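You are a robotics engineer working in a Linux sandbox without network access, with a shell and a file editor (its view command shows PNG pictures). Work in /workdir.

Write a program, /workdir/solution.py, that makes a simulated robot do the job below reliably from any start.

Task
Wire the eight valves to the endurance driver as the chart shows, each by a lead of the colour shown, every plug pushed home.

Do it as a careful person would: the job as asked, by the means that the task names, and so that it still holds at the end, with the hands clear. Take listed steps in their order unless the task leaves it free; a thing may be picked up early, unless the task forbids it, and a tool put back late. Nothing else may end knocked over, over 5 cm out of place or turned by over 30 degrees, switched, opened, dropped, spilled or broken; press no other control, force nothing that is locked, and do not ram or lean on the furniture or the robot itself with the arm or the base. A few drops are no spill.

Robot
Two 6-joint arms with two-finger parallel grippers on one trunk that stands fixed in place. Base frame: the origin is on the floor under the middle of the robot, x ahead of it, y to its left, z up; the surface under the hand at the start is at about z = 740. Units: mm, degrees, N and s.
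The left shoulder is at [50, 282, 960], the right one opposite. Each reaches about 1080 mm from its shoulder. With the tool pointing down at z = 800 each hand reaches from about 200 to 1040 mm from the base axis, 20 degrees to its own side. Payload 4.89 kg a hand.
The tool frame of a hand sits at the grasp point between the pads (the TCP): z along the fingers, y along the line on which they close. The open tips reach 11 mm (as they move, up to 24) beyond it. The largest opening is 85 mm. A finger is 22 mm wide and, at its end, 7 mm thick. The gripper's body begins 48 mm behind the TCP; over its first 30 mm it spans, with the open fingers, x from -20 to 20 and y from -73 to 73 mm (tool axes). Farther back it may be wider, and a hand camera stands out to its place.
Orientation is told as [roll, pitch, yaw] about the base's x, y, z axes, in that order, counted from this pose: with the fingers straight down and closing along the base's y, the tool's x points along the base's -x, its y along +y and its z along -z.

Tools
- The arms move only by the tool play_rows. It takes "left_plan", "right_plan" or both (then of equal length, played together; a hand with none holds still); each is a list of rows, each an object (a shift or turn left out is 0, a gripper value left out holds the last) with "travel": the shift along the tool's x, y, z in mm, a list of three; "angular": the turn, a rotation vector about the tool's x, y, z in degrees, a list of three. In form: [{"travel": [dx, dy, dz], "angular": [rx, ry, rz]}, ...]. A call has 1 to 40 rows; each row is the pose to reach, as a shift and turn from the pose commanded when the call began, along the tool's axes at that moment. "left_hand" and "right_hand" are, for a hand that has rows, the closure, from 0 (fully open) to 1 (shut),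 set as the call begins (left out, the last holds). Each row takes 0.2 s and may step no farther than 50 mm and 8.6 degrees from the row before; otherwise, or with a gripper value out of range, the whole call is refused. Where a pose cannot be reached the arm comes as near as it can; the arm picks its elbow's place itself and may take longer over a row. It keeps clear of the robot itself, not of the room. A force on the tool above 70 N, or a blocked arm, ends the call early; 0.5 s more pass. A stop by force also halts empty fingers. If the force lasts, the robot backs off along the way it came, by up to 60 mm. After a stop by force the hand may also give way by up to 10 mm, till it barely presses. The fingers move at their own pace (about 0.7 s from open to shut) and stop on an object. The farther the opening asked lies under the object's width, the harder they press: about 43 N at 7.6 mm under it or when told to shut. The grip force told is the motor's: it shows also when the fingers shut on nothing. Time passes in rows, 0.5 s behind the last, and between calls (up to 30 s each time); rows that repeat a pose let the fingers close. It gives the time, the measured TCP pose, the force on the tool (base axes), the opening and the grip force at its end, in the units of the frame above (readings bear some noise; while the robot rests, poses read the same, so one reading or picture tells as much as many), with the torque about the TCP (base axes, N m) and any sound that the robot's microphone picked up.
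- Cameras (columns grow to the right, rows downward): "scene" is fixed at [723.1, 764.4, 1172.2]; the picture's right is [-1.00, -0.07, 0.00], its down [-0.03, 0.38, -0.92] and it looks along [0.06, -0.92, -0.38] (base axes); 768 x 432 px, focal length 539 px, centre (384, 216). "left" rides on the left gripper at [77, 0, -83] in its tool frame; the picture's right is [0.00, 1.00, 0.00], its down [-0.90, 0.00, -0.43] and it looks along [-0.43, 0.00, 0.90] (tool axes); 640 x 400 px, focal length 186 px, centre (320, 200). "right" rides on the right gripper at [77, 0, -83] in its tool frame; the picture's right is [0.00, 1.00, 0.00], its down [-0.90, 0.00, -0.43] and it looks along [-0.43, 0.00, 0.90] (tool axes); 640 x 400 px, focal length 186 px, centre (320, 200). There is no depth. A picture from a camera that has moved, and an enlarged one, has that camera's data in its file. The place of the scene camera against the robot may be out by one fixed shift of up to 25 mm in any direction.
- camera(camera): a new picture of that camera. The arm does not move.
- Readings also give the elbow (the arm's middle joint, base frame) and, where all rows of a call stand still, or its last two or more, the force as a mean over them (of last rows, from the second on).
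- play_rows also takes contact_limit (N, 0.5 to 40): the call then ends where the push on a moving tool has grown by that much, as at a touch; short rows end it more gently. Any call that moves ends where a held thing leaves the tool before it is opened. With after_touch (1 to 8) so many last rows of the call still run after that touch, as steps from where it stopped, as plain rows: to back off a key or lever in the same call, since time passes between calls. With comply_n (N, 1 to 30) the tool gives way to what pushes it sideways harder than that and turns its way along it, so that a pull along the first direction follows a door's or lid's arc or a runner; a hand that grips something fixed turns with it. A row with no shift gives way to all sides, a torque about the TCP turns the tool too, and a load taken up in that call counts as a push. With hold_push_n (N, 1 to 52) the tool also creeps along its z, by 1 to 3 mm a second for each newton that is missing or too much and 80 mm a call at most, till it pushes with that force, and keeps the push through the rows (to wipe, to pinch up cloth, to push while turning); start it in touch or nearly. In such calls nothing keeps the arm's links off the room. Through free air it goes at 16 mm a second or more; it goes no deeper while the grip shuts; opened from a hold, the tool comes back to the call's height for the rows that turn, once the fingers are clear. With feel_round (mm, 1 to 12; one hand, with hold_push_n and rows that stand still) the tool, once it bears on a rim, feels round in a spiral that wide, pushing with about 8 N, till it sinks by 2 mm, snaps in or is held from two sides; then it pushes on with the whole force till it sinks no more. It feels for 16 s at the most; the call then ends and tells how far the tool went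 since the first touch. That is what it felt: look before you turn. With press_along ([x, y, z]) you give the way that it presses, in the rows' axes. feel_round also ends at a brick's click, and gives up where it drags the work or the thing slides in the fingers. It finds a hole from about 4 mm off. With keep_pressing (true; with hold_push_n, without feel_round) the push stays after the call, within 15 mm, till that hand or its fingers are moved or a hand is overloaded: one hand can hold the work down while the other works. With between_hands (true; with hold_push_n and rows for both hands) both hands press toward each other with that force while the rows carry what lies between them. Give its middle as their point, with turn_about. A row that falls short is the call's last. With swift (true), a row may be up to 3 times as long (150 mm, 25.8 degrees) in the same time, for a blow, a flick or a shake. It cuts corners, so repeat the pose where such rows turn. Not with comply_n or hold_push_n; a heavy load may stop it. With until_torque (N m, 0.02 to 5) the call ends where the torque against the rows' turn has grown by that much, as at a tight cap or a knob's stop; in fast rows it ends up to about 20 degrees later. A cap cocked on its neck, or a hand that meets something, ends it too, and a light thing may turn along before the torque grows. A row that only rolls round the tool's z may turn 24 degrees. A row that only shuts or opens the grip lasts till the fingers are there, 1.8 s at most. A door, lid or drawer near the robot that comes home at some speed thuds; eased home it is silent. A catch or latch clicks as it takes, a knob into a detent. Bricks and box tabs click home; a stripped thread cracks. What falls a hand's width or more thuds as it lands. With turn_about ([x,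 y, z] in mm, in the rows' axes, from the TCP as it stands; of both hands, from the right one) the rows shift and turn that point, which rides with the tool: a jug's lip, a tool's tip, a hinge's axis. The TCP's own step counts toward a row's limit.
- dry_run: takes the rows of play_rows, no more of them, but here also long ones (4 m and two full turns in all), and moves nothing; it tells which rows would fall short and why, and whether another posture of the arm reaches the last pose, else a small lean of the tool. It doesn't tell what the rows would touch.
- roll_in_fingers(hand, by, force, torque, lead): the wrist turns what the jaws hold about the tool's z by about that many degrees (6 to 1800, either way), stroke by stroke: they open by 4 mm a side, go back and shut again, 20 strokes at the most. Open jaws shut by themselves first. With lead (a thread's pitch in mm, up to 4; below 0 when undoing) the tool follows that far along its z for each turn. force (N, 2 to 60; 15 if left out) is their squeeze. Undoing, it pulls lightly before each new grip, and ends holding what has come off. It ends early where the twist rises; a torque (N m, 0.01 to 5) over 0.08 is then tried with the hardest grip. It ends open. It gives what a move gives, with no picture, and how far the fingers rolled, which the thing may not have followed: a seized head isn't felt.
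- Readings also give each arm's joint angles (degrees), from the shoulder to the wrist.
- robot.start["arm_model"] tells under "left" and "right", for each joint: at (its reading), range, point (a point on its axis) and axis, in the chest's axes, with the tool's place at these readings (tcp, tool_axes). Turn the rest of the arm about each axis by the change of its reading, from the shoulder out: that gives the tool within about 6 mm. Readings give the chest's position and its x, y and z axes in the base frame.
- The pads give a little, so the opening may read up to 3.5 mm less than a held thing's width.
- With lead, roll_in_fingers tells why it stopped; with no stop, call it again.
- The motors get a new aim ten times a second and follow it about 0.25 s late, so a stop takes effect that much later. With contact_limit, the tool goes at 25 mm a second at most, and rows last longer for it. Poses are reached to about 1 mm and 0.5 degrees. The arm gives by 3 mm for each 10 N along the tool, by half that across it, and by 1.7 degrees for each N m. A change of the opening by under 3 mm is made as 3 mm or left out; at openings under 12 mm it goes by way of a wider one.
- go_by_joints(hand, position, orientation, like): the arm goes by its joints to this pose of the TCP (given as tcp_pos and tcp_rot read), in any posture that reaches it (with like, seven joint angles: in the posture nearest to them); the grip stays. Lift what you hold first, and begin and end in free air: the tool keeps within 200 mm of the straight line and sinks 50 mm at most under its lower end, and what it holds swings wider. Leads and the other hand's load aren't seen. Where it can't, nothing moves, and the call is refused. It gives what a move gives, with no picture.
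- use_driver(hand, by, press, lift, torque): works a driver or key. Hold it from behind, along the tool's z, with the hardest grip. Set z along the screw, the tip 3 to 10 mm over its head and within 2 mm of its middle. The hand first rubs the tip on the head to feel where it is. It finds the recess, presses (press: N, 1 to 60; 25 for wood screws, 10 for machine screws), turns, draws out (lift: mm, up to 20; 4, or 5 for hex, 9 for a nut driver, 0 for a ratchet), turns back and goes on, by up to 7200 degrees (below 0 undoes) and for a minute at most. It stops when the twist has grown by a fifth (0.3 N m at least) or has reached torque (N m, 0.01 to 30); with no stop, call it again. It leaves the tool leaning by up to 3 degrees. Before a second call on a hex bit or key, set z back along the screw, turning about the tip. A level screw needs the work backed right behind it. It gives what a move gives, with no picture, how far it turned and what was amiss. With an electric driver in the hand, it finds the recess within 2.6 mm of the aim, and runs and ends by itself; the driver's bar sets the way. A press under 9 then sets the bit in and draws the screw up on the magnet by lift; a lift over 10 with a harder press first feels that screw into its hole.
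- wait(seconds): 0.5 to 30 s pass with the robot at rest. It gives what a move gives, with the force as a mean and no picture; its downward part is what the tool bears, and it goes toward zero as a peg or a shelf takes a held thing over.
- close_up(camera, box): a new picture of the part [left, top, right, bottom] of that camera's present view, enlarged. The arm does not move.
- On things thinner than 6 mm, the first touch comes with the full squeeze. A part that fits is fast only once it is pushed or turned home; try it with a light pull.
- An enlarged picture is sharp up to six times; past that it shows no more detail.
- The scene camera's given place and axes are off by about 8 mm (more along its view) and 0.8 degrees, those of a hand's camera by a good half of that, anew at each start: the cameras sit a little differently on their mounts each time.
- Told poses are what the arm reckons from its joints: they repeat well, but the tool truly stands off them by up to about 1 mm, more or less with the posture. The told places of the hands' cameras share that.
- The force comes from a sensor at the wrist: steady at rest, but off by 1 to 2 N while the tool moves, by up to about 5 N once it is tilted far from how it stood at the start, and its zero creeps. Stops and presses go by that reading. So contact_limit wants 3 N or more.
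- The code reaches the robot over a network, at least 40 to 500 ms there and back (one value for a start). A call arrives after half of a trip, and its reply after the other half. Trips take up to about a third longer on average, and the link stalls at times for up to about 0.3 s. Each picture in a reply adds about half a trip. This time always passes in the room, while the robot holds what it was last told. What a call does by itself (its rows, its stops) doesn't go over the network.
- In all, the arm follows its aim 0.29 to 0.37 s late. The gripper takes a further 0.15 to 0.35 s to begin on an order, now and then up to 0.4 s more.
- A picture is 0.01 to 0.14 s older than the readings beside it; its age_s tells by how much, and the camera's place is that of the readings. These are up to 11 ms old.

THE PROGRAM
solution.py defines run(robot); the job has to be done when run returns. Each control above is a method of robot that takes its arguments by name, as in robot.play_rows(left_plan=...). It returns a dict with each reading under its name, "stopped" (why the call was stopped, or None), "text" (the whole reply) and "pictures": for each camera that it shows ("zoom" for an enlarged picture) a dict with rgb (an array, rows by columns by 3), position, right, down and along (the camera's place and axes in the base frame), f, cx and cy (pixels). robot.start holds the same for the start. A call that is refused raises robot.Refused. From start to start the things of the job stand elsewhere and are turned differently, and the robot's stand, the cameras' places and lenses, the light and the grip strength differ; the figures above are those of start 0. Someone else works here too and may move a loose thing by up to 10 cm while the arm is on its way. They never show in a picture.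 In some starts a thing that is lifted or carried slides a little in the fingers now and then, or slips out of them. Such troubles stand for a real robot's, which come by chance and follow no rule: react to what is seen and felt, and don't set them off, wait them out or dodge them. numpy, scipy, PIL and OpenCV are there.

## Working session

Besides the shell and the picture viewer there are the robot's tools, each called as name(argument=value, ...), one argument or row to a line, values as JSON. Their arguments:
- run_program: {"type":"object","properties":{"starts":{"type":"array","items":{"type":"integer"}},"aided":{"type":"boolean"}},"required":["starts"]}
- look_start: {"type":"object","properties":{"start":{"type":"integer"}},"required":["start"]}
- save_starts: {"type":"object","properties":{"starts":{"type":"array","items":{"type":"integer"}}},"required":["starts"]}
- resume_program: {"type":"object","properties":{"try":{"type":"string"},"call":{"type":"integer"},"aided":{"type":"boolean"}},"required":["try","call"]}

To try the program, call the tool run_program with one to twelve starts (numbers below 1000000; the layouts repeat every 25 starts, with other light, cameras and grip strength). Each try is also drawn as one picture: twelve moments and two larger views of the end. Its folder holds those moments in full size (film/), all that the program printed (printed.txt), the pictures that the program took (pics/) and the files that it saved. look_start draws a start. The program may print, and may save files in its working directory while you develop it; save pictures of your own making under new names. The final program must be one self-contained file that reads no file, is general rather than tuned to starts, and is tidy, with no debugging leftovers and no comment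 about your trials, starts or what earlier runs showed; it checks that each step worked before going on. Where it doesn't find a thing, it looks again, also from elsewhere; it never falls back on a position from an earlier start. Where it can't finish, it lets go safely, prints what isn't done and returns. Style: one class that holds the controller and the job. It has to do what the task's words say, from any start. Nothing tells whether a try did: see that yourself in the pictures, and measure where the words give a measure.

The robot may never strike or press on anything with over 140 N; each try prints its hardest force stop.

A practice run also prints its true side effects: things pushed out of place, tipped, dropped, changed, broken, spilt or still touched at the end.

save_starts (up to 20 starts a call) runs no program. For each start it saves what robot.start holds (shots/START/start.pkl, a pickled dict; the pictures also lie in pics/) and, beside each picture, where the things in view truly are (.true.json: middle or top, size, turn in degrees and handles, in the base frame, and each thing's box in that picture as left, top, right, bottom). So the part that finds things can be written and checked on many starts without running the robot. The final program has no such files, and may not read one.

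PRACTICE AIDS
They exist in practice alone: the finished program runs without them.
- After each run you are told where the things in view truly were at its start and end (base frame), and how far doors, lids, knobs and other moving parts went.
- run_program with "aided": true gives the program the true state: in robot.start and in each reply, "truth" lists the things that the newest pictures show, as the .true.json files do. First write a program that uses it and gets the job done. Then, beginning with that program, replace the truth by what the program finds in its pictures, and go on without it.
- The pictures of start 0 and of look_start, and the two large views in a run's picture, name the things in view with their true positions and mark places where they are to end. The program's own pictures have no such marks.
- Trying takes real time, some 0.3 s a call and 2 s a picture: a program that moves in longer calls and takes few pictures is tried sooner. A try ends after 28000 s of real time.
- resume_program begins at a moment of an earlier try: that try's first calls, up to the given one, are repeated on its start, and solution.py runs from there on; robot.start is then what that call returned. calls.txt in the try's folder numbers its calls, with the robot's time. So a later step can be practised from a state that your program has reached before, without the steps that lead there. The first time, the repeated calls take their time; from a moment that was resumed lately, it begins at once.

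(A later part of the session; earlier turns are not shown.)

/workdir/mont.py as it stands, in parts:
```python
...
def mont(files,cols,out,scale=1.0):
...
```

View /workdir/runs/012_start1/film.png

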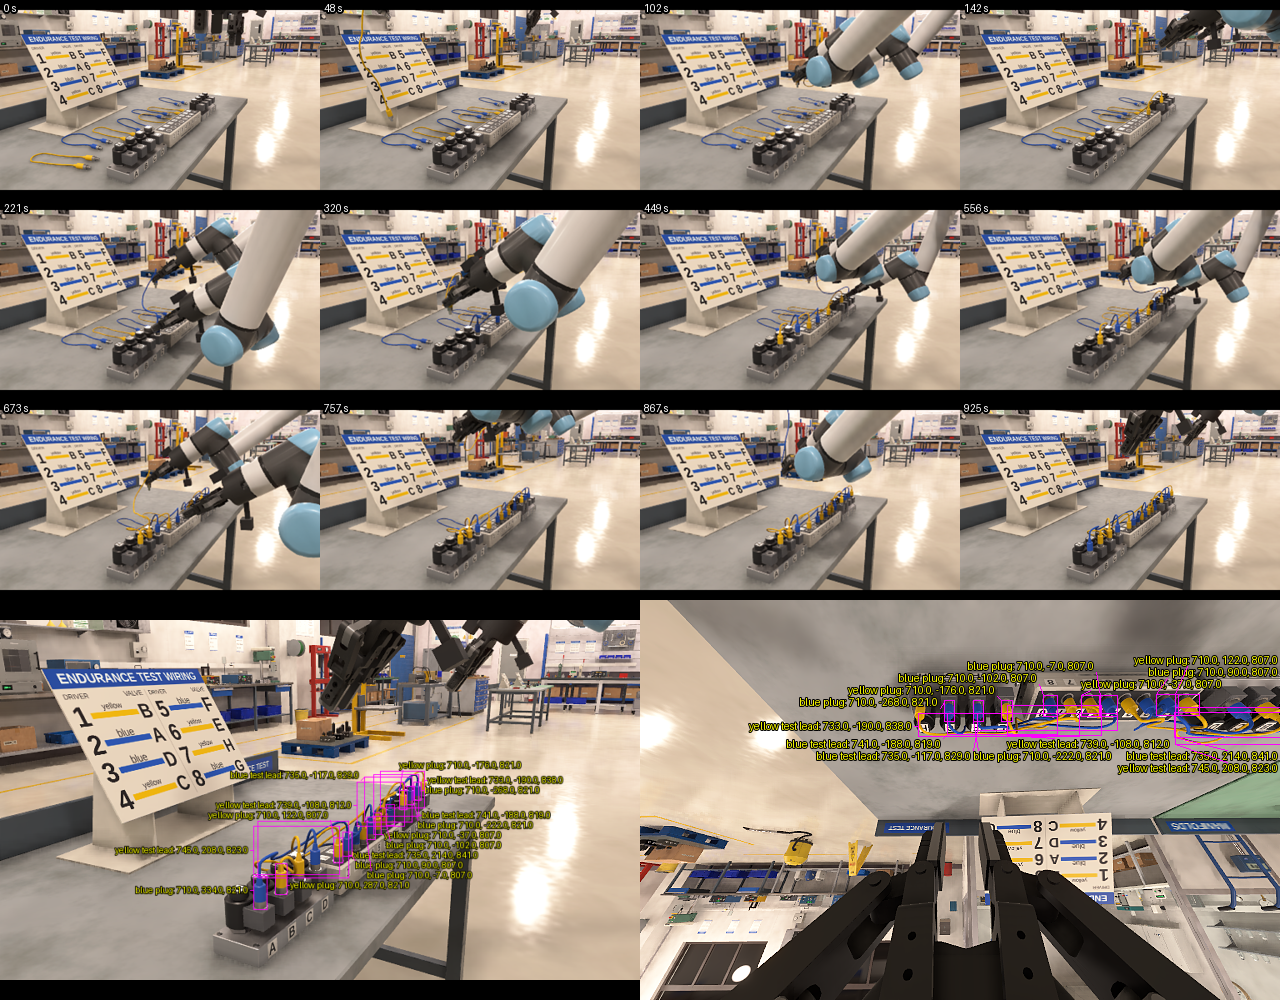

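```bash
cd /workdir && awk '$1>="[760" || length($1)>4' runs/012_start0/log.txt | awk '{t=substr($1,2)+0; if (t>=740 && t<=1005) print}' | cut -c1-210; ls runs/012_start0/n*.jpg | tail -22
```

```text
[766 c506 s169] hanging yellow [902.39   7.86 971.91] [0.06 0.03 1.  ] tip [900.51   6.87 941.29] s1.00 f0.82
[768 c508 s170] hanging yellow [899.65 -19.57 972.85] [0.  0.1 1. ] tip [899.62 -22.58 942.29] s1.00 f0.93
[768 c509 s171] hanging yellow [913.32   4.59 973.13] [-0.05  0.02  1.  ] tip [914.76   3.93 942.47] s1.00 f0.89
[768 c510 s172] hanging yellow [876.09  -0.78 971.4 ] [0.09 0.04 1.  ] tip [873.46  -2.09 940.84] s1.00 f0.94
[777 c512 s173] hanging yellow [889.5   -8.62 971.33] [0.04 0.06 1.  ] tip [888.31 -10.6  940.72] s1.00 f0.88
[777 c513 s174] hanging yellow [889.5   -8.61 971.32] [0.04 0.07 1.  ] tip [888.24 -10.61 940.71] s1.00 f0.88
[777 c514 s175] hanging yellow [889.79  -8.5  971.27] [0.05 0.07 1.  ] tip [888.39 -10.57 940.67] s1.00 f0.87
[782 c517 s176] held right yellow [ 3.06 -0.78 14.68] [-0.81  0.   -0.59] tip [27.83 -0.89 32.82] s1.00 f1.00 width 14.8
[782 c517 s176] STEP (10, 15, 'yellow') held ['left', 'right'] ready ['right'] plugged [0, 1, 2, 3, 4, 5, 6, 7, 8, 9, 11, 12, 13, 14]
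[790 c521 s177] hanging yellow [878.19   9.04 956.05] [ 0.34 -0.21  0.92] tip [867.69  15.38 927.91] s1.00 f0.88
[792 c523 s178] hanging yellow [878.03   9.48 955.89] [ 0.34 -0.2   0.92] tip [867.67  15.65 927.66] s1.00 f0.85
[792 c524 s179] hanging yellow [877.83   9.44 956.03] [ 0.34 -0.2   0.92] tip [867.43  15.63 927.81] s1.00 f0.88
[792 c525 s180] hanging yellow [877.74   9.48 956.01] [ 0.34 -0.2   0.92] tip [867.42  15.66 927.76] s1.00 f0.89
[797 c528 s181] held left yellow [ 3.56 -0.17 15.94] [-0.81  0.01 -0.59] tip [28.29 -0.47 34.11] s1.00 f0.90 width 14.8
[797 c528 s181] STEP (10, 15, 'yellow') held ['right', 'left'] ready ['right', 'left'] plugged [0, 1, 2, 3, 4, 5, 6, 7, 8, 9, 11, 12, 13, 14]
[801 c530 s182] held left yellow [ 3.55 -0.18 15.94] [-0.81  0.01 -0.59] tip [28.42 -0.43 33.94] s0.91 f0.99 width 14.8
[801 c531 s183] held right yellow [ 2.88 -0.83 15.02] [-0.81  0.   -0.58] tip [27.81 -0.93 32.94] s0.85 f0.97 width 14.8
[808 c535 s185] held right yellow [ 2.9  -0.81 14.99] [-0.81  0.   -0.58] tip [27.81 -0.87 32.93] s0.93 f0.99 width 14.8
[812 c537 s185] push 15 0 0 3: off [-1.07  0.    5.99] F [-1.2 -0.3  5.7] False
[814 c538 s185] push 15 0 0 -3: off [-1.07  0.    4.09] F [-1.   0.1 14.9] False
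[815 c539 s185] push 15 0 0 -7: off [-1.07 -0.1  -0.21] F [-3.2 -0.6 13.3] True
[816 c540 s185] relaxed right: off [-0.77 -0.2  -0.11] F [ 0.2  0.3 -1.7]
[822 c543 s185] STEP (10, 15, 'yellow') held ['left'] ready ['left'] plugged [0, 1, 2, 3, 4, 5, 6, 7, 8, 9, 11, 12, 13, 14, 15]
[826 c547 s187] held left yellow [ 7.24 -0.5   8.65] [-0.74 -0.   -0.67] tip [29.9  -0.39 29.37] s0.96 f0.76 width 14.8
[826 c547 s187] TROUBLE the plug sits badly in the fingers
[830 c549 s187] STEP (10, 15, 'yellow') held ['left'] ready [] plugged [0, 1, 2, 3, 4, 5, 6, 7, 8, 9, 11, 12, 13, 14, 15]
[847 c557 s187] STEP (10, 15, 'yellow') held ['left', 'right'] ready ['right'] plugged [0, 1, 2, 3, 4, 5, 6, 7, 8, 9, 11, 12, 13, 14]
[857 c562 s188] hanging yellow [896.71  -5.1  960.04] [0.3  0.14 0.94] tip [887.5   -9.43 931.08] s0.99 f0.84
[859 c564 s189] hanging yellow [874.63   3.41 958.08] [0.43 0.08 0.9 ] tip [861.31   1.08 930.52] s1.00 f0.83
[859 c565 s190] hanging yellow [874.56   3.4  958.06] [0.43 0.08 0.9 ] tip [861.42   1.08 930.41] s1.00 f0.78
[859 c566 s191] hanging yellow [874.52   3.29 958.04] [0.43 0.08 0.9 ] tip [861.32   0.94 930.42] s1.00 f0.78
[864 c569 s192] held left yellow [ 3.34 -0.11 14.87] [-0.82  0.01 -0.58] tip [28.37 -0.27 32.64] s0.99 f0.97 width 14.0
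[864 c569 s192] STEP (10, 15, 'yellow') held ['right', 'left'] ready ['right', 'left'] plugged [0, 1, 2, 3, 4, 5, 6, 7, 8, 9, 11, 12, 13, 14]
[867 c571 s193] held left yellow [ 3.25 -0.13 14.98] [-0.82  0.   -0.58] tip [28.32 -0.25 32.69] s0.92 f0.99 width 14.0
[867 c572 s194] held right yellow [ 2.01 -0.83 14.92] [-0.81  0.   -0.58] tip [26.98 -0.95 32.77] s0.85 f0.97 width 14.8
[875 c576 s196] held right yellow [ 2.03 -0.82 14.92] [-0.82  0.   -0.58] tip [27.1  -0.86 32.64] s0.92 f0.96 width 14.8
[879 c578 s196] push 15 0 0 3: off [ 1.06 -0.71 10.68] F [-0.8  0.4 13.5] False
[881 c580 s197] held right yellow [ 2.08 -0.83 14.89] [-0.82  0.   -0.57] tip [27.27 -0.9  32.44] s0.92 f0.99 width 14.8
[884 c582 s197] push 15 1.6 0 3: off [ 2.27 -0.71 10.64] F [-0.4 -0.1 13.6] False
[886 c584 s198] held right yellow [ 2.06 -0.83 14.92] [-0.82  0.   -0.57] tip [27.29 -0.9  32.4 ] s0.90 f0.96 width 14.8
[889 c586 s198] push 15 -1.6 0 3: off [-0.47 -0.21  6.07] F [-0.2  2.9  4.6] False
[891 c587 s198] push 15 -1.6 0 -3: off [-0.87 -0.01  4.47] F [-0.6  2.6 12.8] False
[892 c588 s198] push 15 -1.6 0 -7: off [-0.77 -0.01 -0.13] F [ 0.   2.7 13.6] True
[893 c589 s198] relaxed right: off [-0.27 -0.11 -0.03] F [ 0.3  2.9 -1.2]
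[899 c592 s198] STEP (10, 15, 'yellow') held ['left'] ready ['left'] plugged [0, 1, 2, 3, 4, 5, 6, 7, 8, 9, 11, 12, 13, 14, 15]
[903 c596 s200] held left yellow [ 3.44 -0.17 14.69] [-0.81 -0.   -0.58] tip [28.39 -0.14 32.56] s0.94 f0.91 width 14.0
[908 c598 s200] push 10 0 0 3: off [-0.12  0.2   5.98] F [-0.4  0.9  5.5] False
[909 c599 s200] push 10 0 0 -3: off [-0.42  0.4   4.38] F [-0.9  1.3 13.8] False
[910 c600 s200] push 10 0 0 -7: off [-0.72  0.3   2.18] F [-1.3  1.7 17.1] False
[911 c601 s200] push 10 0 0 -10: off [-0.82  0.4   1.88] F [-1.5  1.8 20.8] False
[913 c603 s201] held left yellow [ 3.26 -0.15 14.97] [-0.82 -0.   -0.58] tip [28.29 -0.06 32.73] s0.83 f0.91 width 14.0
[916 c605 s201] push 10 1.6 0 3: off [0.25 0.09 6.21] F [-3.   1.2  6. ] False
[918 c606 s201] push 10 1.6 0 -3: off [0.15 0.09 4.31] F [-3.1  1.9 14.5] False
[919 c607 s201] push 10 1.6 0 -7: off [ 0.15 -0.01  2.01] F [-3.9  1.9 18.3] False
[920 c608 s201] push 10 1.6 0 -10: off [-0.05  0.09  1.71] F [-3.8  2.4 22.2] False
[921 c610 s202] held left yellow [ 3.26 -0.15 14.94] [-0.82 -0.   -0.58] tip [28.28 -0.06 32.72] s0.85 f0.95 width 14.0
[925 c612 s202] push 10 -1.6 0 3: off [-1.88 -0.3  10.72] F [-0.6  1.1 14.2] False
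[926 c614 s203] held left yellow [ 3.89 -0.12 14.38] [-0.84 -0.   -0.54] tip [29.67 -0.02 31.06] s0.89 f0.91 width 14.0
[930 c616 s203] push 10 0 1.5 3: off [-1.7   0.62  5.94] F [-2.8  0.5  5.7] False
[931 c617 s203] push 10 0 1.5 -3: off [-1.8   0.72  4.24] F [-5.5  2.2 13.5] False
[932 c618 s203] push 10 0 1.5 -7: off [-2.1   0.62  2.14] F [-6.2  2.1 16.3] False
[934 c619 s203] push 10 0 1.5 -10: off [-2.2   0.72  1.64] F [-6.3  2.8 20.7] False
[935 c621 s204] held left yellow [ 3.25 -0.15 14.92] [-0.81 -0.   -0.58] tip [28.23 -0.06 32.77] s0.82 f0.99 width 14.0
[939 c623 s204] push 10 0 -1.5 3: off [-0.62 -1.79 10.61] F [-0.4  1.2 14. ] False
[940 c625 s205] held left yellow [ 3.25 -0.14 14.91] [-0.82 -0.   -0.58] tip [28.32 -0.05 32.63] s0.87 f0.95 width 14.0
[944 c627 s205] push 10 3.2 0 3: off [ 2.23 -0.59 10.77] F [-0.9  2.  15.2] False
[945 c629 s206] held left yellow [ 3.23 -0.14 14.95] [-0.82 -0.   -0.58] tip [28.28 -0.01 32.7 ] s0.76 f0.95 width 14.0
[949 c631 s206] push 10 -3.2 0 3: off [-3.74 -0.41 10.75] F [-1.4  2.  14.7] False
[950 c632 s206] TROUBLE the plug does not go home
[953 c634 s206] STEP (10, 15, 'yellow') held ['left'] ready [] plugged [0, 1, 2, 3, 4, 5, 6, 7, 8, 9, 11, 12, 13, 14, 15]
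[970 c642 s206] STEP (10, 15, 'yellow') held ['left', 'right'] ready ['right'] plugged [0, 1, 2, 3, 4, 5, 6, 7, 8, 9, 11, 12, 13, 14]
[979 c646 s207] hanging yellow [894.39  -5.57 958.79] [0.31 0.23 0.92] tip [884.78 -12.76 930.53] s1.00 f0.85
[981 c648 s208] hanging yellow [881.86   0.88 957.41] [0.37 0.2  0.91] tip [870.58  -5.38 929.55] s1.00 f0.81
[981 c649 s209] hanging yellow [882.02   0.7  957.54] [0.36 0.21 0.91] tip [871.01  -5.86 929.64] s1.00 f0.79
[981 c650 s210] hanging yellow [881.97   0.78 957.55] [0.36 0.21 0.91] tip [871.01  -5.78 929.64] s1.00 f0.82
[986 c653 s211] held left yellow [10.14 -0.18  9.85] [-0.88 -0.   -0.48] tip [37.07 -0.17 24.6 ] s1.00 f0.88 width 14.0
[986 c653 s211] TROUBLE the plug sits badly in the fingers
[990 c655 s211] STEP (10, 15, 'yellow') held ['right', 'left'] ready ['right'] plugged [0, 1, 2, 3, 4, 5, 6, 7, 8, 9, 11, 12, 13, 14]
[993 c658 s212] hanging yellow [893.73  -4.16 958.94] [0.33 0.23 0.92] tip [883.64 -11.07 930.78] s1.00 f0.86
[996 c660 s213] hanging yellow [881.6    0.54 957.59] [0.36 0.21 0.91] tip [870.66  -6.06 929.67] s1.00 f0.81
[996 c661 s214] hanging yellow [881.62   0.4  957.49] [0.36 0.21 0.91] tip [870.57  -6.16 929.61] s1.00 f0.76
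[996 c662 s215] hanging yellow [881.49   0.5  957.54] [0.36 0.22 0.91] tip [870.52  -6.12 929.64] s1.00 f0.80
[1001 c665 s216] held left yellow [10.61 -0.22  9.83] [-0.87  0.   -0.49] tip [37.43 -0.32 24.77] s1.00 f0.82 width 14.0
[1001 c665 s216] TROUBLE the plug sits badly in the fingers
[1004 c667 s216] STEP (10, 15, 'yellow') held ['right', 'left'] ready ['right'] plugged [0, 1, 2, 3, 4, 5, 6, 7, 8, 9, 11, 12, 13, 14]
runs/012_start0/n006_done.jpg
runs/012_start0/n007_lifted.jpg
runs/012_start0/n008_done.jpg
runs/012_start0/n009_lifted.jpg
runs/012_start0/n010_done.jpg
runs/012_start0/n011_lifted.jpg
runs/012_start0/n012_done.jpg
runs/012_start0/n013_lifted.jpg
runs/012_start0/n014_done.jpg
runs/012_start0/n015_lifted.jpg
runs/012_start0/n016_trouble.jpg
runs/012_start0/n017_trouble.jpg
runs/012_start0/n018_trouble.jpg
runs/012_start0/n019_trouble.jpg
runs/012_start0/n020_trouble.jpg
runs/012_start0/n021_trouble.jpg
runs/012_start0/n022_trouble.jpg
runs/012_start0/n023_trouble.jpg
runs/012_start0/n024_trouble.jpg
runs/012_start0/n025_trouble.jpg
runs/012_start0/n026_trouble.jpg
runs/012_start0/n027_trouble.jpg
```

```bash
cd /workdir && awk '{t=substr($1,2)+0; if (t>=620 && t<=850) print}' runs/012_start3/log.txt | cut -c1-210; ls runs/012_start3/n*.jpg | tail -22
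```

```text
[620 c389 s129] STEP (8, 13, 'blue') held ['left'] ready ['left'] plugged [1, 2, 3, 4, 6, 7, 9, 11, 12, 13, 14]
[624 c393 s131] held left blue [ 2.31 -1.07 14.1 ] [-0.82  0.   -0.57] tip [27.57 -1.11 31.55] s0.85 f0.92 width 14.8
[630 c395 s131] push 8 0 0 3: off [-0.23  0.21  6.15] F [-0.7 -0.3  7.1] False
[631 c396 s131] push 8 0 0 -3: off [-0.63 -0.19  4.35] F [-1.1  0.6 13.1] False
[632 c397 s131] push 8 0 0 -7: off [-0.53 -0.19  0.25] F [-1.4  0.5 12.6] True
[634 c398 s131] relaxed left: off [-0.23 -0.19  0.35] F [ 0.4 -0.9 -2.2]
[640 c402 s131] STEP (5, 0, 'blue') held [] ready [] plugged [1, 2, 3, 4, 6, 7, 8, 9, 11, 12, 13, 14]
[643 c405 s133] survey left cost 8.0 along 0 at [843.78 126.57 746.23] hd 9 pitch -10 room [32.52 32.52] open 26.0 yellow [843.78 126.57 746.23] [0.98 0.16 0.09] tip [813.58 121.8  743.47] s1.00 f0.75
[648 c407 s134] hover left cost 9.0 along 5 at [846.74 127.18 747.36] hd 7 pitch -10 room [32.52 32.52] open 26.0 yellow [841.79 126.54 747.36] [ 0.99  0.13 -0.03] tip [811.35 122.6  748.2 ] s1.00 f0.63
[653 c410 s134] down [-0.58 -0.42  0.52] None
[654 c411 s134] width 14.0
[660 c413 s134] STEP (10, 15, 'yellow') held ['left'] ready [] plugged [1, 2, 3, 4, 6, 7, 8, 9, 11, 12, 13, 14]
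[667 c416 s135] hanging yellow [874.34  -1.96 943.91] [ 0.1  -0.03  0.99] tip [871.25  -0.94 913.38] s0.98 f0.99
[669 c418 s136] hanging yellow [897.07   3.94 943.72] [ 0.04 -0.05  1.  ] tip [895.99   5.41 913.08] s1.00 f0.91
[669 c419 s137] hanging yellow [898.08   4.63 943.71] [ 0.03 -0.05  1.  ] tip [897.26   6.22 913.06] s1.00 f0.85
[669 c420 s138] hanging yellow [897.29   5.39 943.55] [ 0.04 -0.05  1.  ] tip [896.11   6.92 912.91] s1.00 f0.89
[674 c423 s139] held right yellow [ 2.53  0.23 13.96] [-0.82 -0.   -0.57] tip [27.71  0.29 31.52] s0.89 f0.99 width 14.4
[674 c423 s139] STEP (10, 15, 'yellow') held ['left', 'right'] ready ['right'] plugged [1, 2, 3, 4, 6, 7, 8, 9, 11, 12, 13, 14]
[679 c424 s139] TROUBLE the arm was stopped on its way: stopped in row 17 (left hand): the held thing left the tool; the commanded pose is now the measured one
[682 c426 s139] STEP (10, 15, 'yellow') held ['left', 'right'] ready ['right'] plugged [1, 2, 3, 4, 6, 7, 8, 9, 11, 12, 13, 14]
[686 c429 s140] hanging yellow [858.05  11.82 968.94] [ 0.48 -0.15  0.86] tip [843.21  16.41 942.46] s0.89 f0.79
[688 c431 s141] hanging yellow [868.85   9.07 966.29] [ 0.44 -0.15  0.88] tip [855.33  13.76 939.13] s0.92 f0.91
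[688 c432 s142] hanging yellow [868.78   9.1  966.3 ] [ 0.44 -0.15  0.88] tip [855.27  13.81 939.13] s0.95 f0.92
[688 c433 s143] hanging yellow [868.7    9.1  966.26] [ 0.44 -0.15  0.88] tip [855.13  13.84 939.13] s0.95 f0.90
[693 c436 s144] held left None width 14.8
[693 c437 s145] held left yellow [-5.51 -1.05 18.93] [-0.82  0.   -0.58] tip [19.51 -1.13 36.71] s0.86 f0.90 width 14.8
[693 c437 s145] TROUBLE the plug sits badly in the fingers
[697 c439 s145] STEP (10, 15, 'yellow') held ['right', 'left'] ready ['right'] plugged [1, 2, 3, 4, 6, 7, 8, 9, 11, 12, 13, 14]
[701 c442 s146] hanging yellow [866.72   6.58 964.69] [ 0.45 -0.16  0.88] tip [853.04  11.43 937.64] s0.97 f0.77
[703 c444 s147] hanging yellow [868.3    6.35 964.5 ] [ 0.43 -0.15  0.89] tip [854.96  11.04 937.25] s1.00 f0.91
[703 c445 s148] hanging yellow [868.07   6.4  964.63] [ 0.43 -0.15  0.89] tip [854.84  11.07 937.32] s1.00 f0.90
[703 c446 s149] hanging yellow [868.01   6.41 964.61] [ 0.43 -0.15  0.89] tip [854.72  11.09 937.34] s1.00 f0.90
[709 c449 s150] held left yellow [-1.72 -1.07 17.09] [-0.84 -0.   -0.55] tip [23.94 -1.05 33.95] s0.80 f0.91 width 14.8
[709 c449 s150] STEP (10, 15, 'yellow') held ['right', 'left'] ready ['right', 'left'] plugged [1, 2, 3, 4, 6, 7, 8, 9, 11, 12, 13, 14]
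[712 c451 s151] held left yellow [-1.59 -1.14 16.81] [-0.84 -0.   -0.55] tip [24.14 -1.04 33.55] s0.90 f0.96 width 14.4
[712 c452 s152] held right yellow [ 2.46  0.19 14.02] [-0.82 -0.   -0.58] tip [27.56  0.21 31.7 ] s0.94 f0.99 width 14.4
[719 c456 s154] held right yellow [ 2.59  0.23 13.83] [-0.82  0.   -0.58] tip [27.69  0.14 31.51] s0.93 f0.95 width 14.4
[724 c458 s154] push 15 0 0 3: off [-0.48  0.17  6.12] F [ 0.1 -0.3  6.2] False
[725 c459 s154] push 15 0 0 -3: off [-0.68  0.27  4.12] F [-2.8  0.2 14.4] False
[726 c460 s154] push 15 0 0 -7: off [-0.68  0.17 -0.18] F [-0.4  0.  15.8] True
[728 c461 s154] relaxed right: off [-0.28  0.17 -0.08] F [ 0.2 -0.3  0.8]
[734 c464 s154] STEP (10, 15, 'yellow') held ['left'] ready ['left'] plugged [1, 2, 3, 4, 6, 7, 8, 9, 11, 12, 13, 14, 15]
[738 c468 s156] held left yellow [-1.5  -1.09 16.76] [-0.84  0.   -0.54] tip [24.33 -1.12 33.34] s0.88 f0.79 width 14.0
[744 c470 s156] push 10 0 0 3: off [-0.21 -0.21  5.8 ] F [-2.6  1.5  7.5] False
[745 c471 s156] push 10 0 0 -3: off [-0.51 -0.21  4.  ] F [-3.7  2.3 13.7] False
[746 c472 s156] push 10 0 0 -7: off [-0.31  0.09 -0.4 ] F [-3.5  2.8 13.8] True
[748 c473 s156] relaxed left: off [-0.01 -0.01 -0.3 ] F [-2.4  1.7  2.6]
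[754 c477 s156] STEP (5, 0, 'blue') held [] ready [] plugged [1, 2, 3, 4, 6, 7, 8, 9, 10, 11, 12, 13, 14, 15]
[758 c480 s158] survey right cost 20.3 along 0 at [795.07   0.74 745.81] hd 62 pitch -10 room [32.52 32.52] open 26.0 blue [795.07   0.74 745.81] [-0.38 -0.72  0.58] tip [806.67  22.92 728.03] s0.87 f0.79
[762 c482 s159] hover right cost 20.1 along 0 at [793.58  15.77 747.58] hd 54 pitch -10 room [32.52 32.52] open 26.0 blue [793.58  15.77 747.58] [-0.59 -0.81  0.06] tip [811.7   40.49 745.81] s1.00 f0.23
[768 c485 s159] down [-0.45  0.07  2.32] None
[770 c486 s159] width 14.4
[777 c489 s159] STEP (5, 0, 'blue') held ['right'] ready [] plugged [1, 2, 3, 4, 6, 7, 8, 9, 10, 11, 12, 13, 14, 15]
[786 c493 s160] hanging blue [812.24 -16.8  970.24] [-0.17 -0.16  0.97] tip [817.44 -11.83 940.39] s1.00 f0.93
[788 c495 s161] hanging blue [865.11 -65.07 971.99] [-0.33 -0.01  0.94] tip [875.21 -64.63 943.  ] s0.91 f0.85
[788 c496 s162] hanging blue [787.32  -7.55 972.49] [-0.1  -0.19  0.98] tip [790.49  -1.73 942.52] s0.99 f0.93
[788 c497 s163] hanging blue [835.75 -48.05 968.78] [-0.24 -0.07  0.97] tip [843.15 -46.01 939.06] s1.00 f0.92
[798 c499 s164] hanging blue [822.83 -38.63 968.67] [-0.22 -0.09  0.97] tip [829.49 -35.81 938.84] s1.00 f0.93
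[798 c500 s165] hanging blue [822.86 -38.65 968.69] [-0.22 -0.09  0.97] tip [829.47 -35.79 938.85] s1.00 f0.93
[798 c501 s166] hanging blue [822.78 -38.59 968.66] [-0.22 -0.09  0.97] tip [829.48 -35.79 938.84] s1.00 f0.91
[803 c504 s167] held left blue [ 1.34 -1.08 13.27] [-0.82  0.01 -0.57] tip [26.63 -1.35 30.67] s0.85 f0.99 width 14.8
[803 c504 s167] STEP (5, 0, 'blue') held ['right', 'left'] ready ['left'] plugged [1, 2, 3, 4, 6, 7, 8, 9, 10, 11, 12, 13, 14, 15]
[819 c511 s168] hanging blue [903.36   9.97 946.75] [-0.55 -0.56  0.62] tip [920.37  27.04 927.74] s0.79 f0.48
[821 c513 s169] hanging blue [882.52   8.6  946.44] [-0.43 -0.71  0.56] tip [895.68  30.44 929.34] s0.98 f0.80
[821 c514 s170] hanging blue [858.78  27.5  945.43] [-0.02 -0.31  0.95] tip [859.42  37.16 916.3 ] s0.86 f0.62
[821 c515 s171] hanging blue [877.24   1.41 946.19] [-0.29 -0.68  0.67] tip [886.06  22.39 925.59] s1.00 f0.78
[830 c517 s172] hanging blue [864.84  16.   945.28] [-0.37 -0.72  0.59] tip [876.21  38.12 927.27] s1.00 f0.72
[830 c518 s173] hanging blue [864.86  16.02 945.26] [-0.37 -0.72  0.58] tip [876.37  38.13 927.33] s1.00 f0.75
[830 c519 s174] hanging blue [864.82  15.98 945.29] [-0.37 -0.72  0.59] tip [876.12  38.03 927.17] s1.00 f0.75
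[834 c520 s174] TROUBLE the arm was stopped on its way: stopped in row 7 (right hand): the arm was blocked (forearm on something outside); the commanded pose is now the measured one
[836 c522 s174] STEP (5, 0, 'blue') held ['left'] ready ['left'] plugged [1, 2, 3, 4, 6, 7, 8, 9, 10, 11, 12, 13, 14, 15]
[842 c525 s175] hanging blue [871.98  18.97 938.27] [-0.37 -0.72  0.58] tip [883.47  41.17 920.45] s0.93 f0.83
[844 c527 s176] hanging blue [867.76  16.45 938.83] [-0.37 -0.72  0.59] tip [878.99  38.62 920.81] s0.97 f0.85
[844 c528 s177] hanging blue [867.69  17.16 938.81] [-0.36 -0.72  0.58] tip [878.89  39.41 920.86] s1.00 f0.80
[844 c529 s178] hanging blue [867.55  17.1  938.79] [-0.37 -0.72  0.58] tip [878.81  39.34 920.87] s1.00 f0.82
[848 c530 s178] TROUBLE the arm was stopped on its way: stopped in row 8 (right hand): the arm was blocked (forearm on something outside); the commanded pose is now the measured one
runs/012_start3/n007_lifted.jpg
runs/012_start3/n008_done.jpg
runs/012_start3/n009_lifted.jpg
runs/012_start3/n010_done.jpg
runs/012_start3/n011_lifted.jpg
runs/012_start3/n012_done.jpg
runs/012_start3/n013_lifted.jpg
runs/012_start3/n014_trouble.jpg
runs/012_start3/n015_trouble.jpg
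runs/012_start3/n016_done.jpg
runs/012_start3/n017_lifted.jpg
runs/012_start3/n018_trouble.jpg
runs/012_start3/n019_trouble.jpg
runs/012_start3/n020_trouble.jpg
runs/012_start3/n021_trouble.jpg
runs/012_start3/n022_trouble.jpg
runs/012_start3/n023_trouble.jpg
runs/012_start3/n024_trouble.jpg
runs/012_start3/n025_trouble.jpg
runs/012_start3/n026_trouble.jpg
runs/012_start3/n027_trouble.jpg
runs/012_start3/n028_end.jpg
```

```bash
cd /workdir && cat mont.py; python -c "
from mont import mont
d='runs/012_start0/'
mont([d+'s186.jpg',d+'s187.jpg',d+'s199.jpg',d+'s200.jpg',d+'s210.jpg',d+'s211.jpg'],2,'v/a.jpg',1.0)
d='runs/012_start3/'
mont([d+'s159.jpg',d+'s166.jpg',d+'s168.jpg',d+'s174.jpg',d+'s143.jpg',d+'s145.jpg'],2,'v/b.jpg',1.0)
"
```

```text
import cv2,numpy as np,sys
def mont(files,cols,out,scale=1.0):
    ims=[cv2.imread(f) if isinstance(f,str) else f for f in files]
    ims=[cv2.resize(i,None,fx=scale,fy=scale,interpolation=cv2.INTER_AREA if scale<1 else cv2.INTER_CUBIC) for i in ims]
    h=max(i.shape[0] for i in ims);w=max(i.shape[1] for i in ims)
    rows=(len(ims)+cols-1)//cols
    M=np.zeros((rows*h,cols*w,3),np.uint8)
    for k,i in enumerate(ims):
        if i.ndim==2: i=cv2.cvtColor(i,cv2.COLOR_GRAY2BGR)
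        M[k//cols*h:k//cols*h+i.shape[0],k%cols*w:k%cols*w+i.shape[1]]=i
    cv2.imwrite(out,M)
```

View /workdir/v/a.jpg

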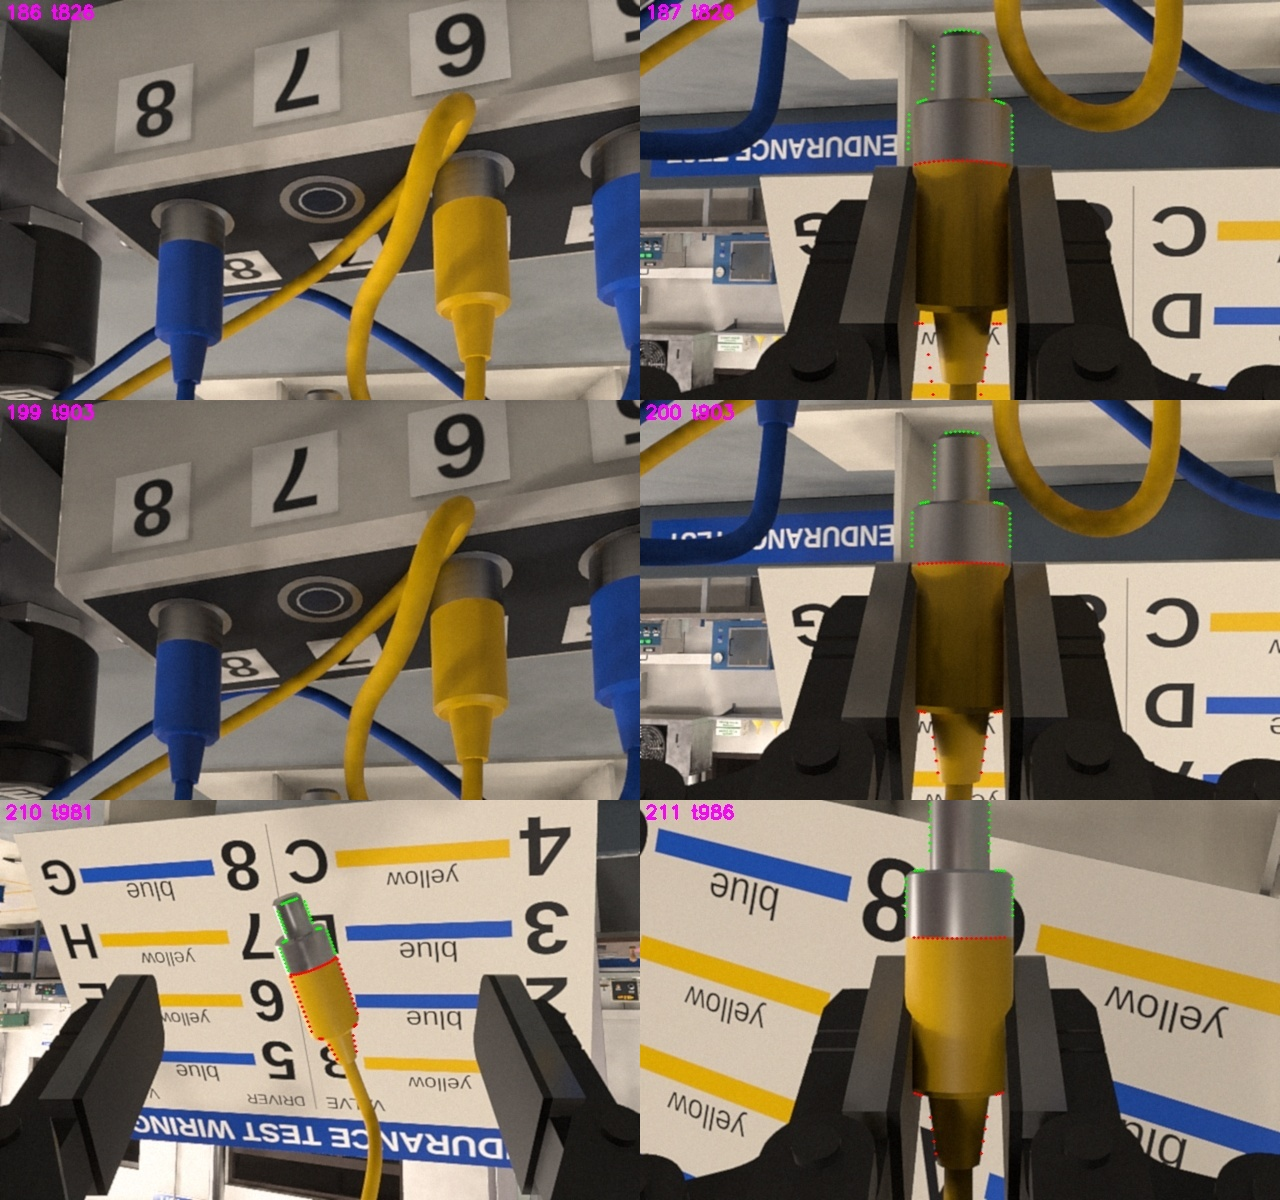

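View /workdir/v/b.jpg

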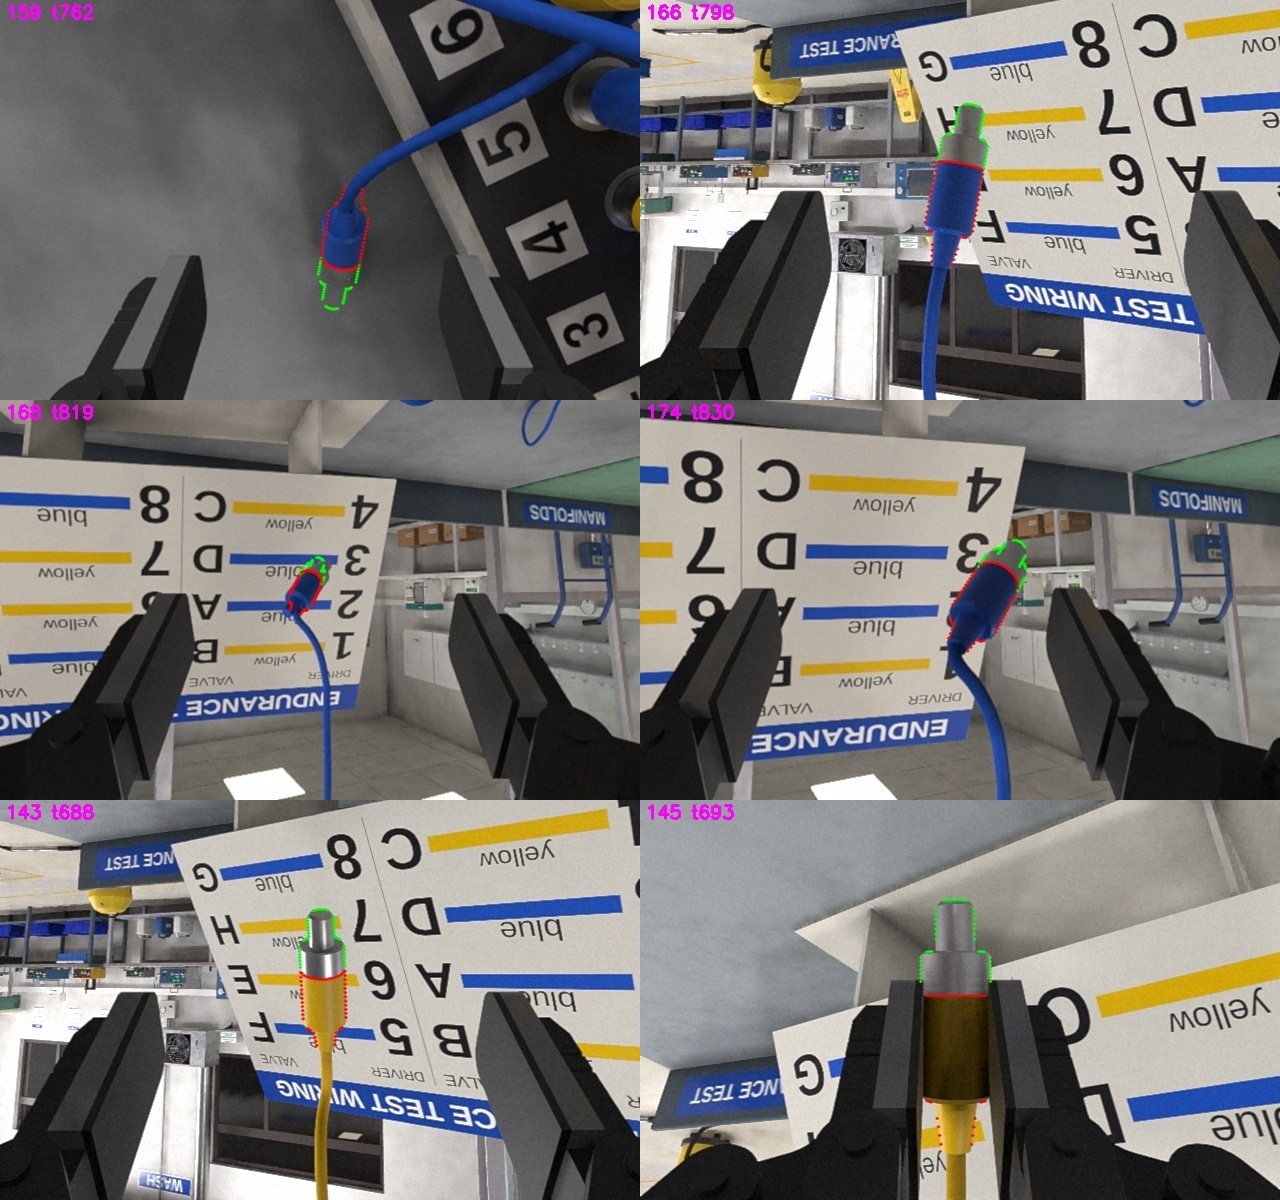

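```bash
cd /workdir && python -c "
from mont import mont
import glob
d='runs/012_start3/'
f=sorted(glob.glob(d+'n*.jpg'))
mont(f[6:18],3,'v/a.jpg',0.7)
mont([d+'s132.jpg',d+'s133.jpg',d+'s157.jpg',d+'s158.jpg'],2,'v/b.jpg',1.0)
"; grep -E "survey|hover|STEP.*held \[\]" runs/012_start3/log.txt | cut -c1-200
```

```text
[22 c21 s2] STEP (6, 3, 'blue') held [] ready [] plugged []
[25 c24 s4] survey right cost 3.8 along 0 at [ 836.77 -320.04  746.2 ] hd 39 pitch 0 room [32.52 32.52] open 26.0 blue [ 836.77 -320.04  746.2 ] [ 0.77  0.63 -0.  ] tip [ 813.   -339.47  746.33] s0.99
[31 c26 s5] hover right cost 3.8 along 0 at [ 836.14 -319.9   746.99] hd 39 pitch 0 room [32.52 32.52] open 26.0 blue [ 836.14 -319.9   746.99] [ 0.78  0.63 -0.01] tip [ 812.33 -339.29  747.35] s1.00 
[136 c88 s27] STEP (9, 12, 'yellow') held [] ready [] plugged [3, 6]
[139 c91 s29] survey left cost 5.1 along 0 at [913.28 356.46 746.41] hd -21 pitch 0 room [26.33 32.52] open 26.0 yellow [913.28 356.46 746.41] [ 0.93 -0.36  0.  ] tip [884.66 367.57 746.35] s0.98 f0.7
[144 c93 s30] hover left cost 5.0 along 0 at [912.73 357.14 747.24] hd -21 pitch 0 room [26.13 32.52] open 26.0 yellow [912.73 357.14 747.24] [ 0.93 -0.36 -0.02] tip [884.04 368.05 747.8 ] s1.00 f0.68
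[232 c148 s46] STEP (4, 1, 'yellow') held [] ready [] plugged [3, 6, 9, 12]
[235 c151 s48] survey right cost 5.9 along 0 at [ 895.68 -177.23  746.88] hd -2 pitch 0 room [32.52 18.91] open 26.0 yellow [ 895.68 -177.23  746.88] [ 1.   -0.04  0.02] tip [ 865.01 -175.94  746.3 ] 
[240 c153 s49] hover right cost 5.8 along 0 at [ 894.72 -176.68  747.87] hd -2 pitch 0 room [32.52 19.56] open 26.0 yellow [ 894.72 -176.68  747.87] [ 1.   -0.03 -0.01] tip [ 864.04 -175.66  748.24] s
[331 c210 s65] STEP (11, 14, 'blue') held [] ready [] plugged [1, 3, 4, 6, 9, 12]
[335 c213 s67] survey right cost 6.6 along 0 at [847.26 -14.73 746.27] hd 0 pitch 0 room [32.52 25.25] open 26.0 yellow [847.26 -14.73 746.27] [0.99 0.01 0.12] tip [816.77 -14.91 742.67] s1.00 f0.64
[342 c215 s68] hover right cost 6.7 along 0 at [845.01 -15.25 747.91] hd 3 pitch 0 room [32.52 25.05] open 26.0 yellow [845.01 -15.25 747.91] [ 1.    0.05 -0.02] tip [814.36 -16.86 748.53] s1.00 f0.62
[433 c274 s87] STEP (11, 14, 'blue') held [] ready [] plugged [1, 2, 3, 4, 6, 7, 9, 12]
[436 c277 s89] survey right cost 6.8 along 0 at [825.94  24.32 745.53] hd 5 pitch 0 room [32.52 27.06] open 26.0 blue [825.94  24.32 745.53] [0.99 0.09 0.11] tip [795.55  21.62 742.12] s1.00 f0.82
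[441 c279 s90] hover right cost 67.1 along 5 at [828.55  23.88 747.89] hd 9 pitch 0 room [32.52  3.24] open 22.0 blue [823.62  23.06 747.89] [ 0.99  0.16 -0.03] tip [793.34  18.04 748.75] s0.97 f0.66
[544 c342 s112] STEP (8, 13, 'blue') held [] ready [] plugged [1, 2, 3, 4, 6, 7, 9, 11, 12, 14]
[547 c345 s114] survey right cost 7.6 along 0 at [ 830.65 -149.11  746.34] hd -1 pitch -15 room [32.52 32.52] open 26.0 blue [ 830.65 -149.11  746.34] [ 1.   -0.01  0.09] tip [ 800.07 -148.77  743.66]
[551 c347 s115] hover right cost 7.4 along 0 at [ 829.36 -149.1   747.3 ] hd 0 pitch -15 room [32.52 32.52] open 26.0 blue [ 829.36 -149.1   747.3 ] [ 1.    0.   -0.03] tip [ 798.68 -149.13  748.34] s
[640 c402 s131] STEP (5, 0, 'blue') held [] ready [] plugged [1, 2, 3, 4, 6, 7, 8, 9, 11, 12, 13, 14]
[643 c405 s133] survey left cost 8.0 along 0 at [843.78 126.57 746.23] hd 9 pitch -10 room [32.52 32.52] open 26.0 yellow [843.78 126.57 746.23] [0.98 0.16 0.09] tip [813.58 121.8  743.47] s1.00 f0.75
[648 c407 s134] hover left cost 9.0 along 5 at [846.74 127.18 747.36] hd 7 pitch -10 room [32.52 32.52] open 26.0 yellow [841.79 126.54 747.36] [ 0.99  0.13 -0.03] tip [811.35 122.6  748.2 ] s1.00 f0.
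[754 c477 s156] STEP (5, 0, 'blue') held [] ready [] plugged [1, 2, 3, 4, 6, 7, 8, 9, 10, 11, 12, 13, 14, 15]
[758 c480 s158] survey right cost 20.3 along 0 at [795.07   0.74 745.81] hd 62 pitch -10 room [32.52 32.52] open 26.0 blue [795.07   0.74 745.81] [-0.38 -0.72  0.58] tip [806.67  22.92 728.03] s0.87 f
[762 c482 s159] hover right cost 20.1 along 0 at [793.58  15.77 747.58] hd 54 pitch -10 room [32.52 32.52] open 26.0 blue [793.58  15.77 747.58] [-0.59 -0.81  0.06] tip [811.7   40.49 745.81] s1.00 f0
```

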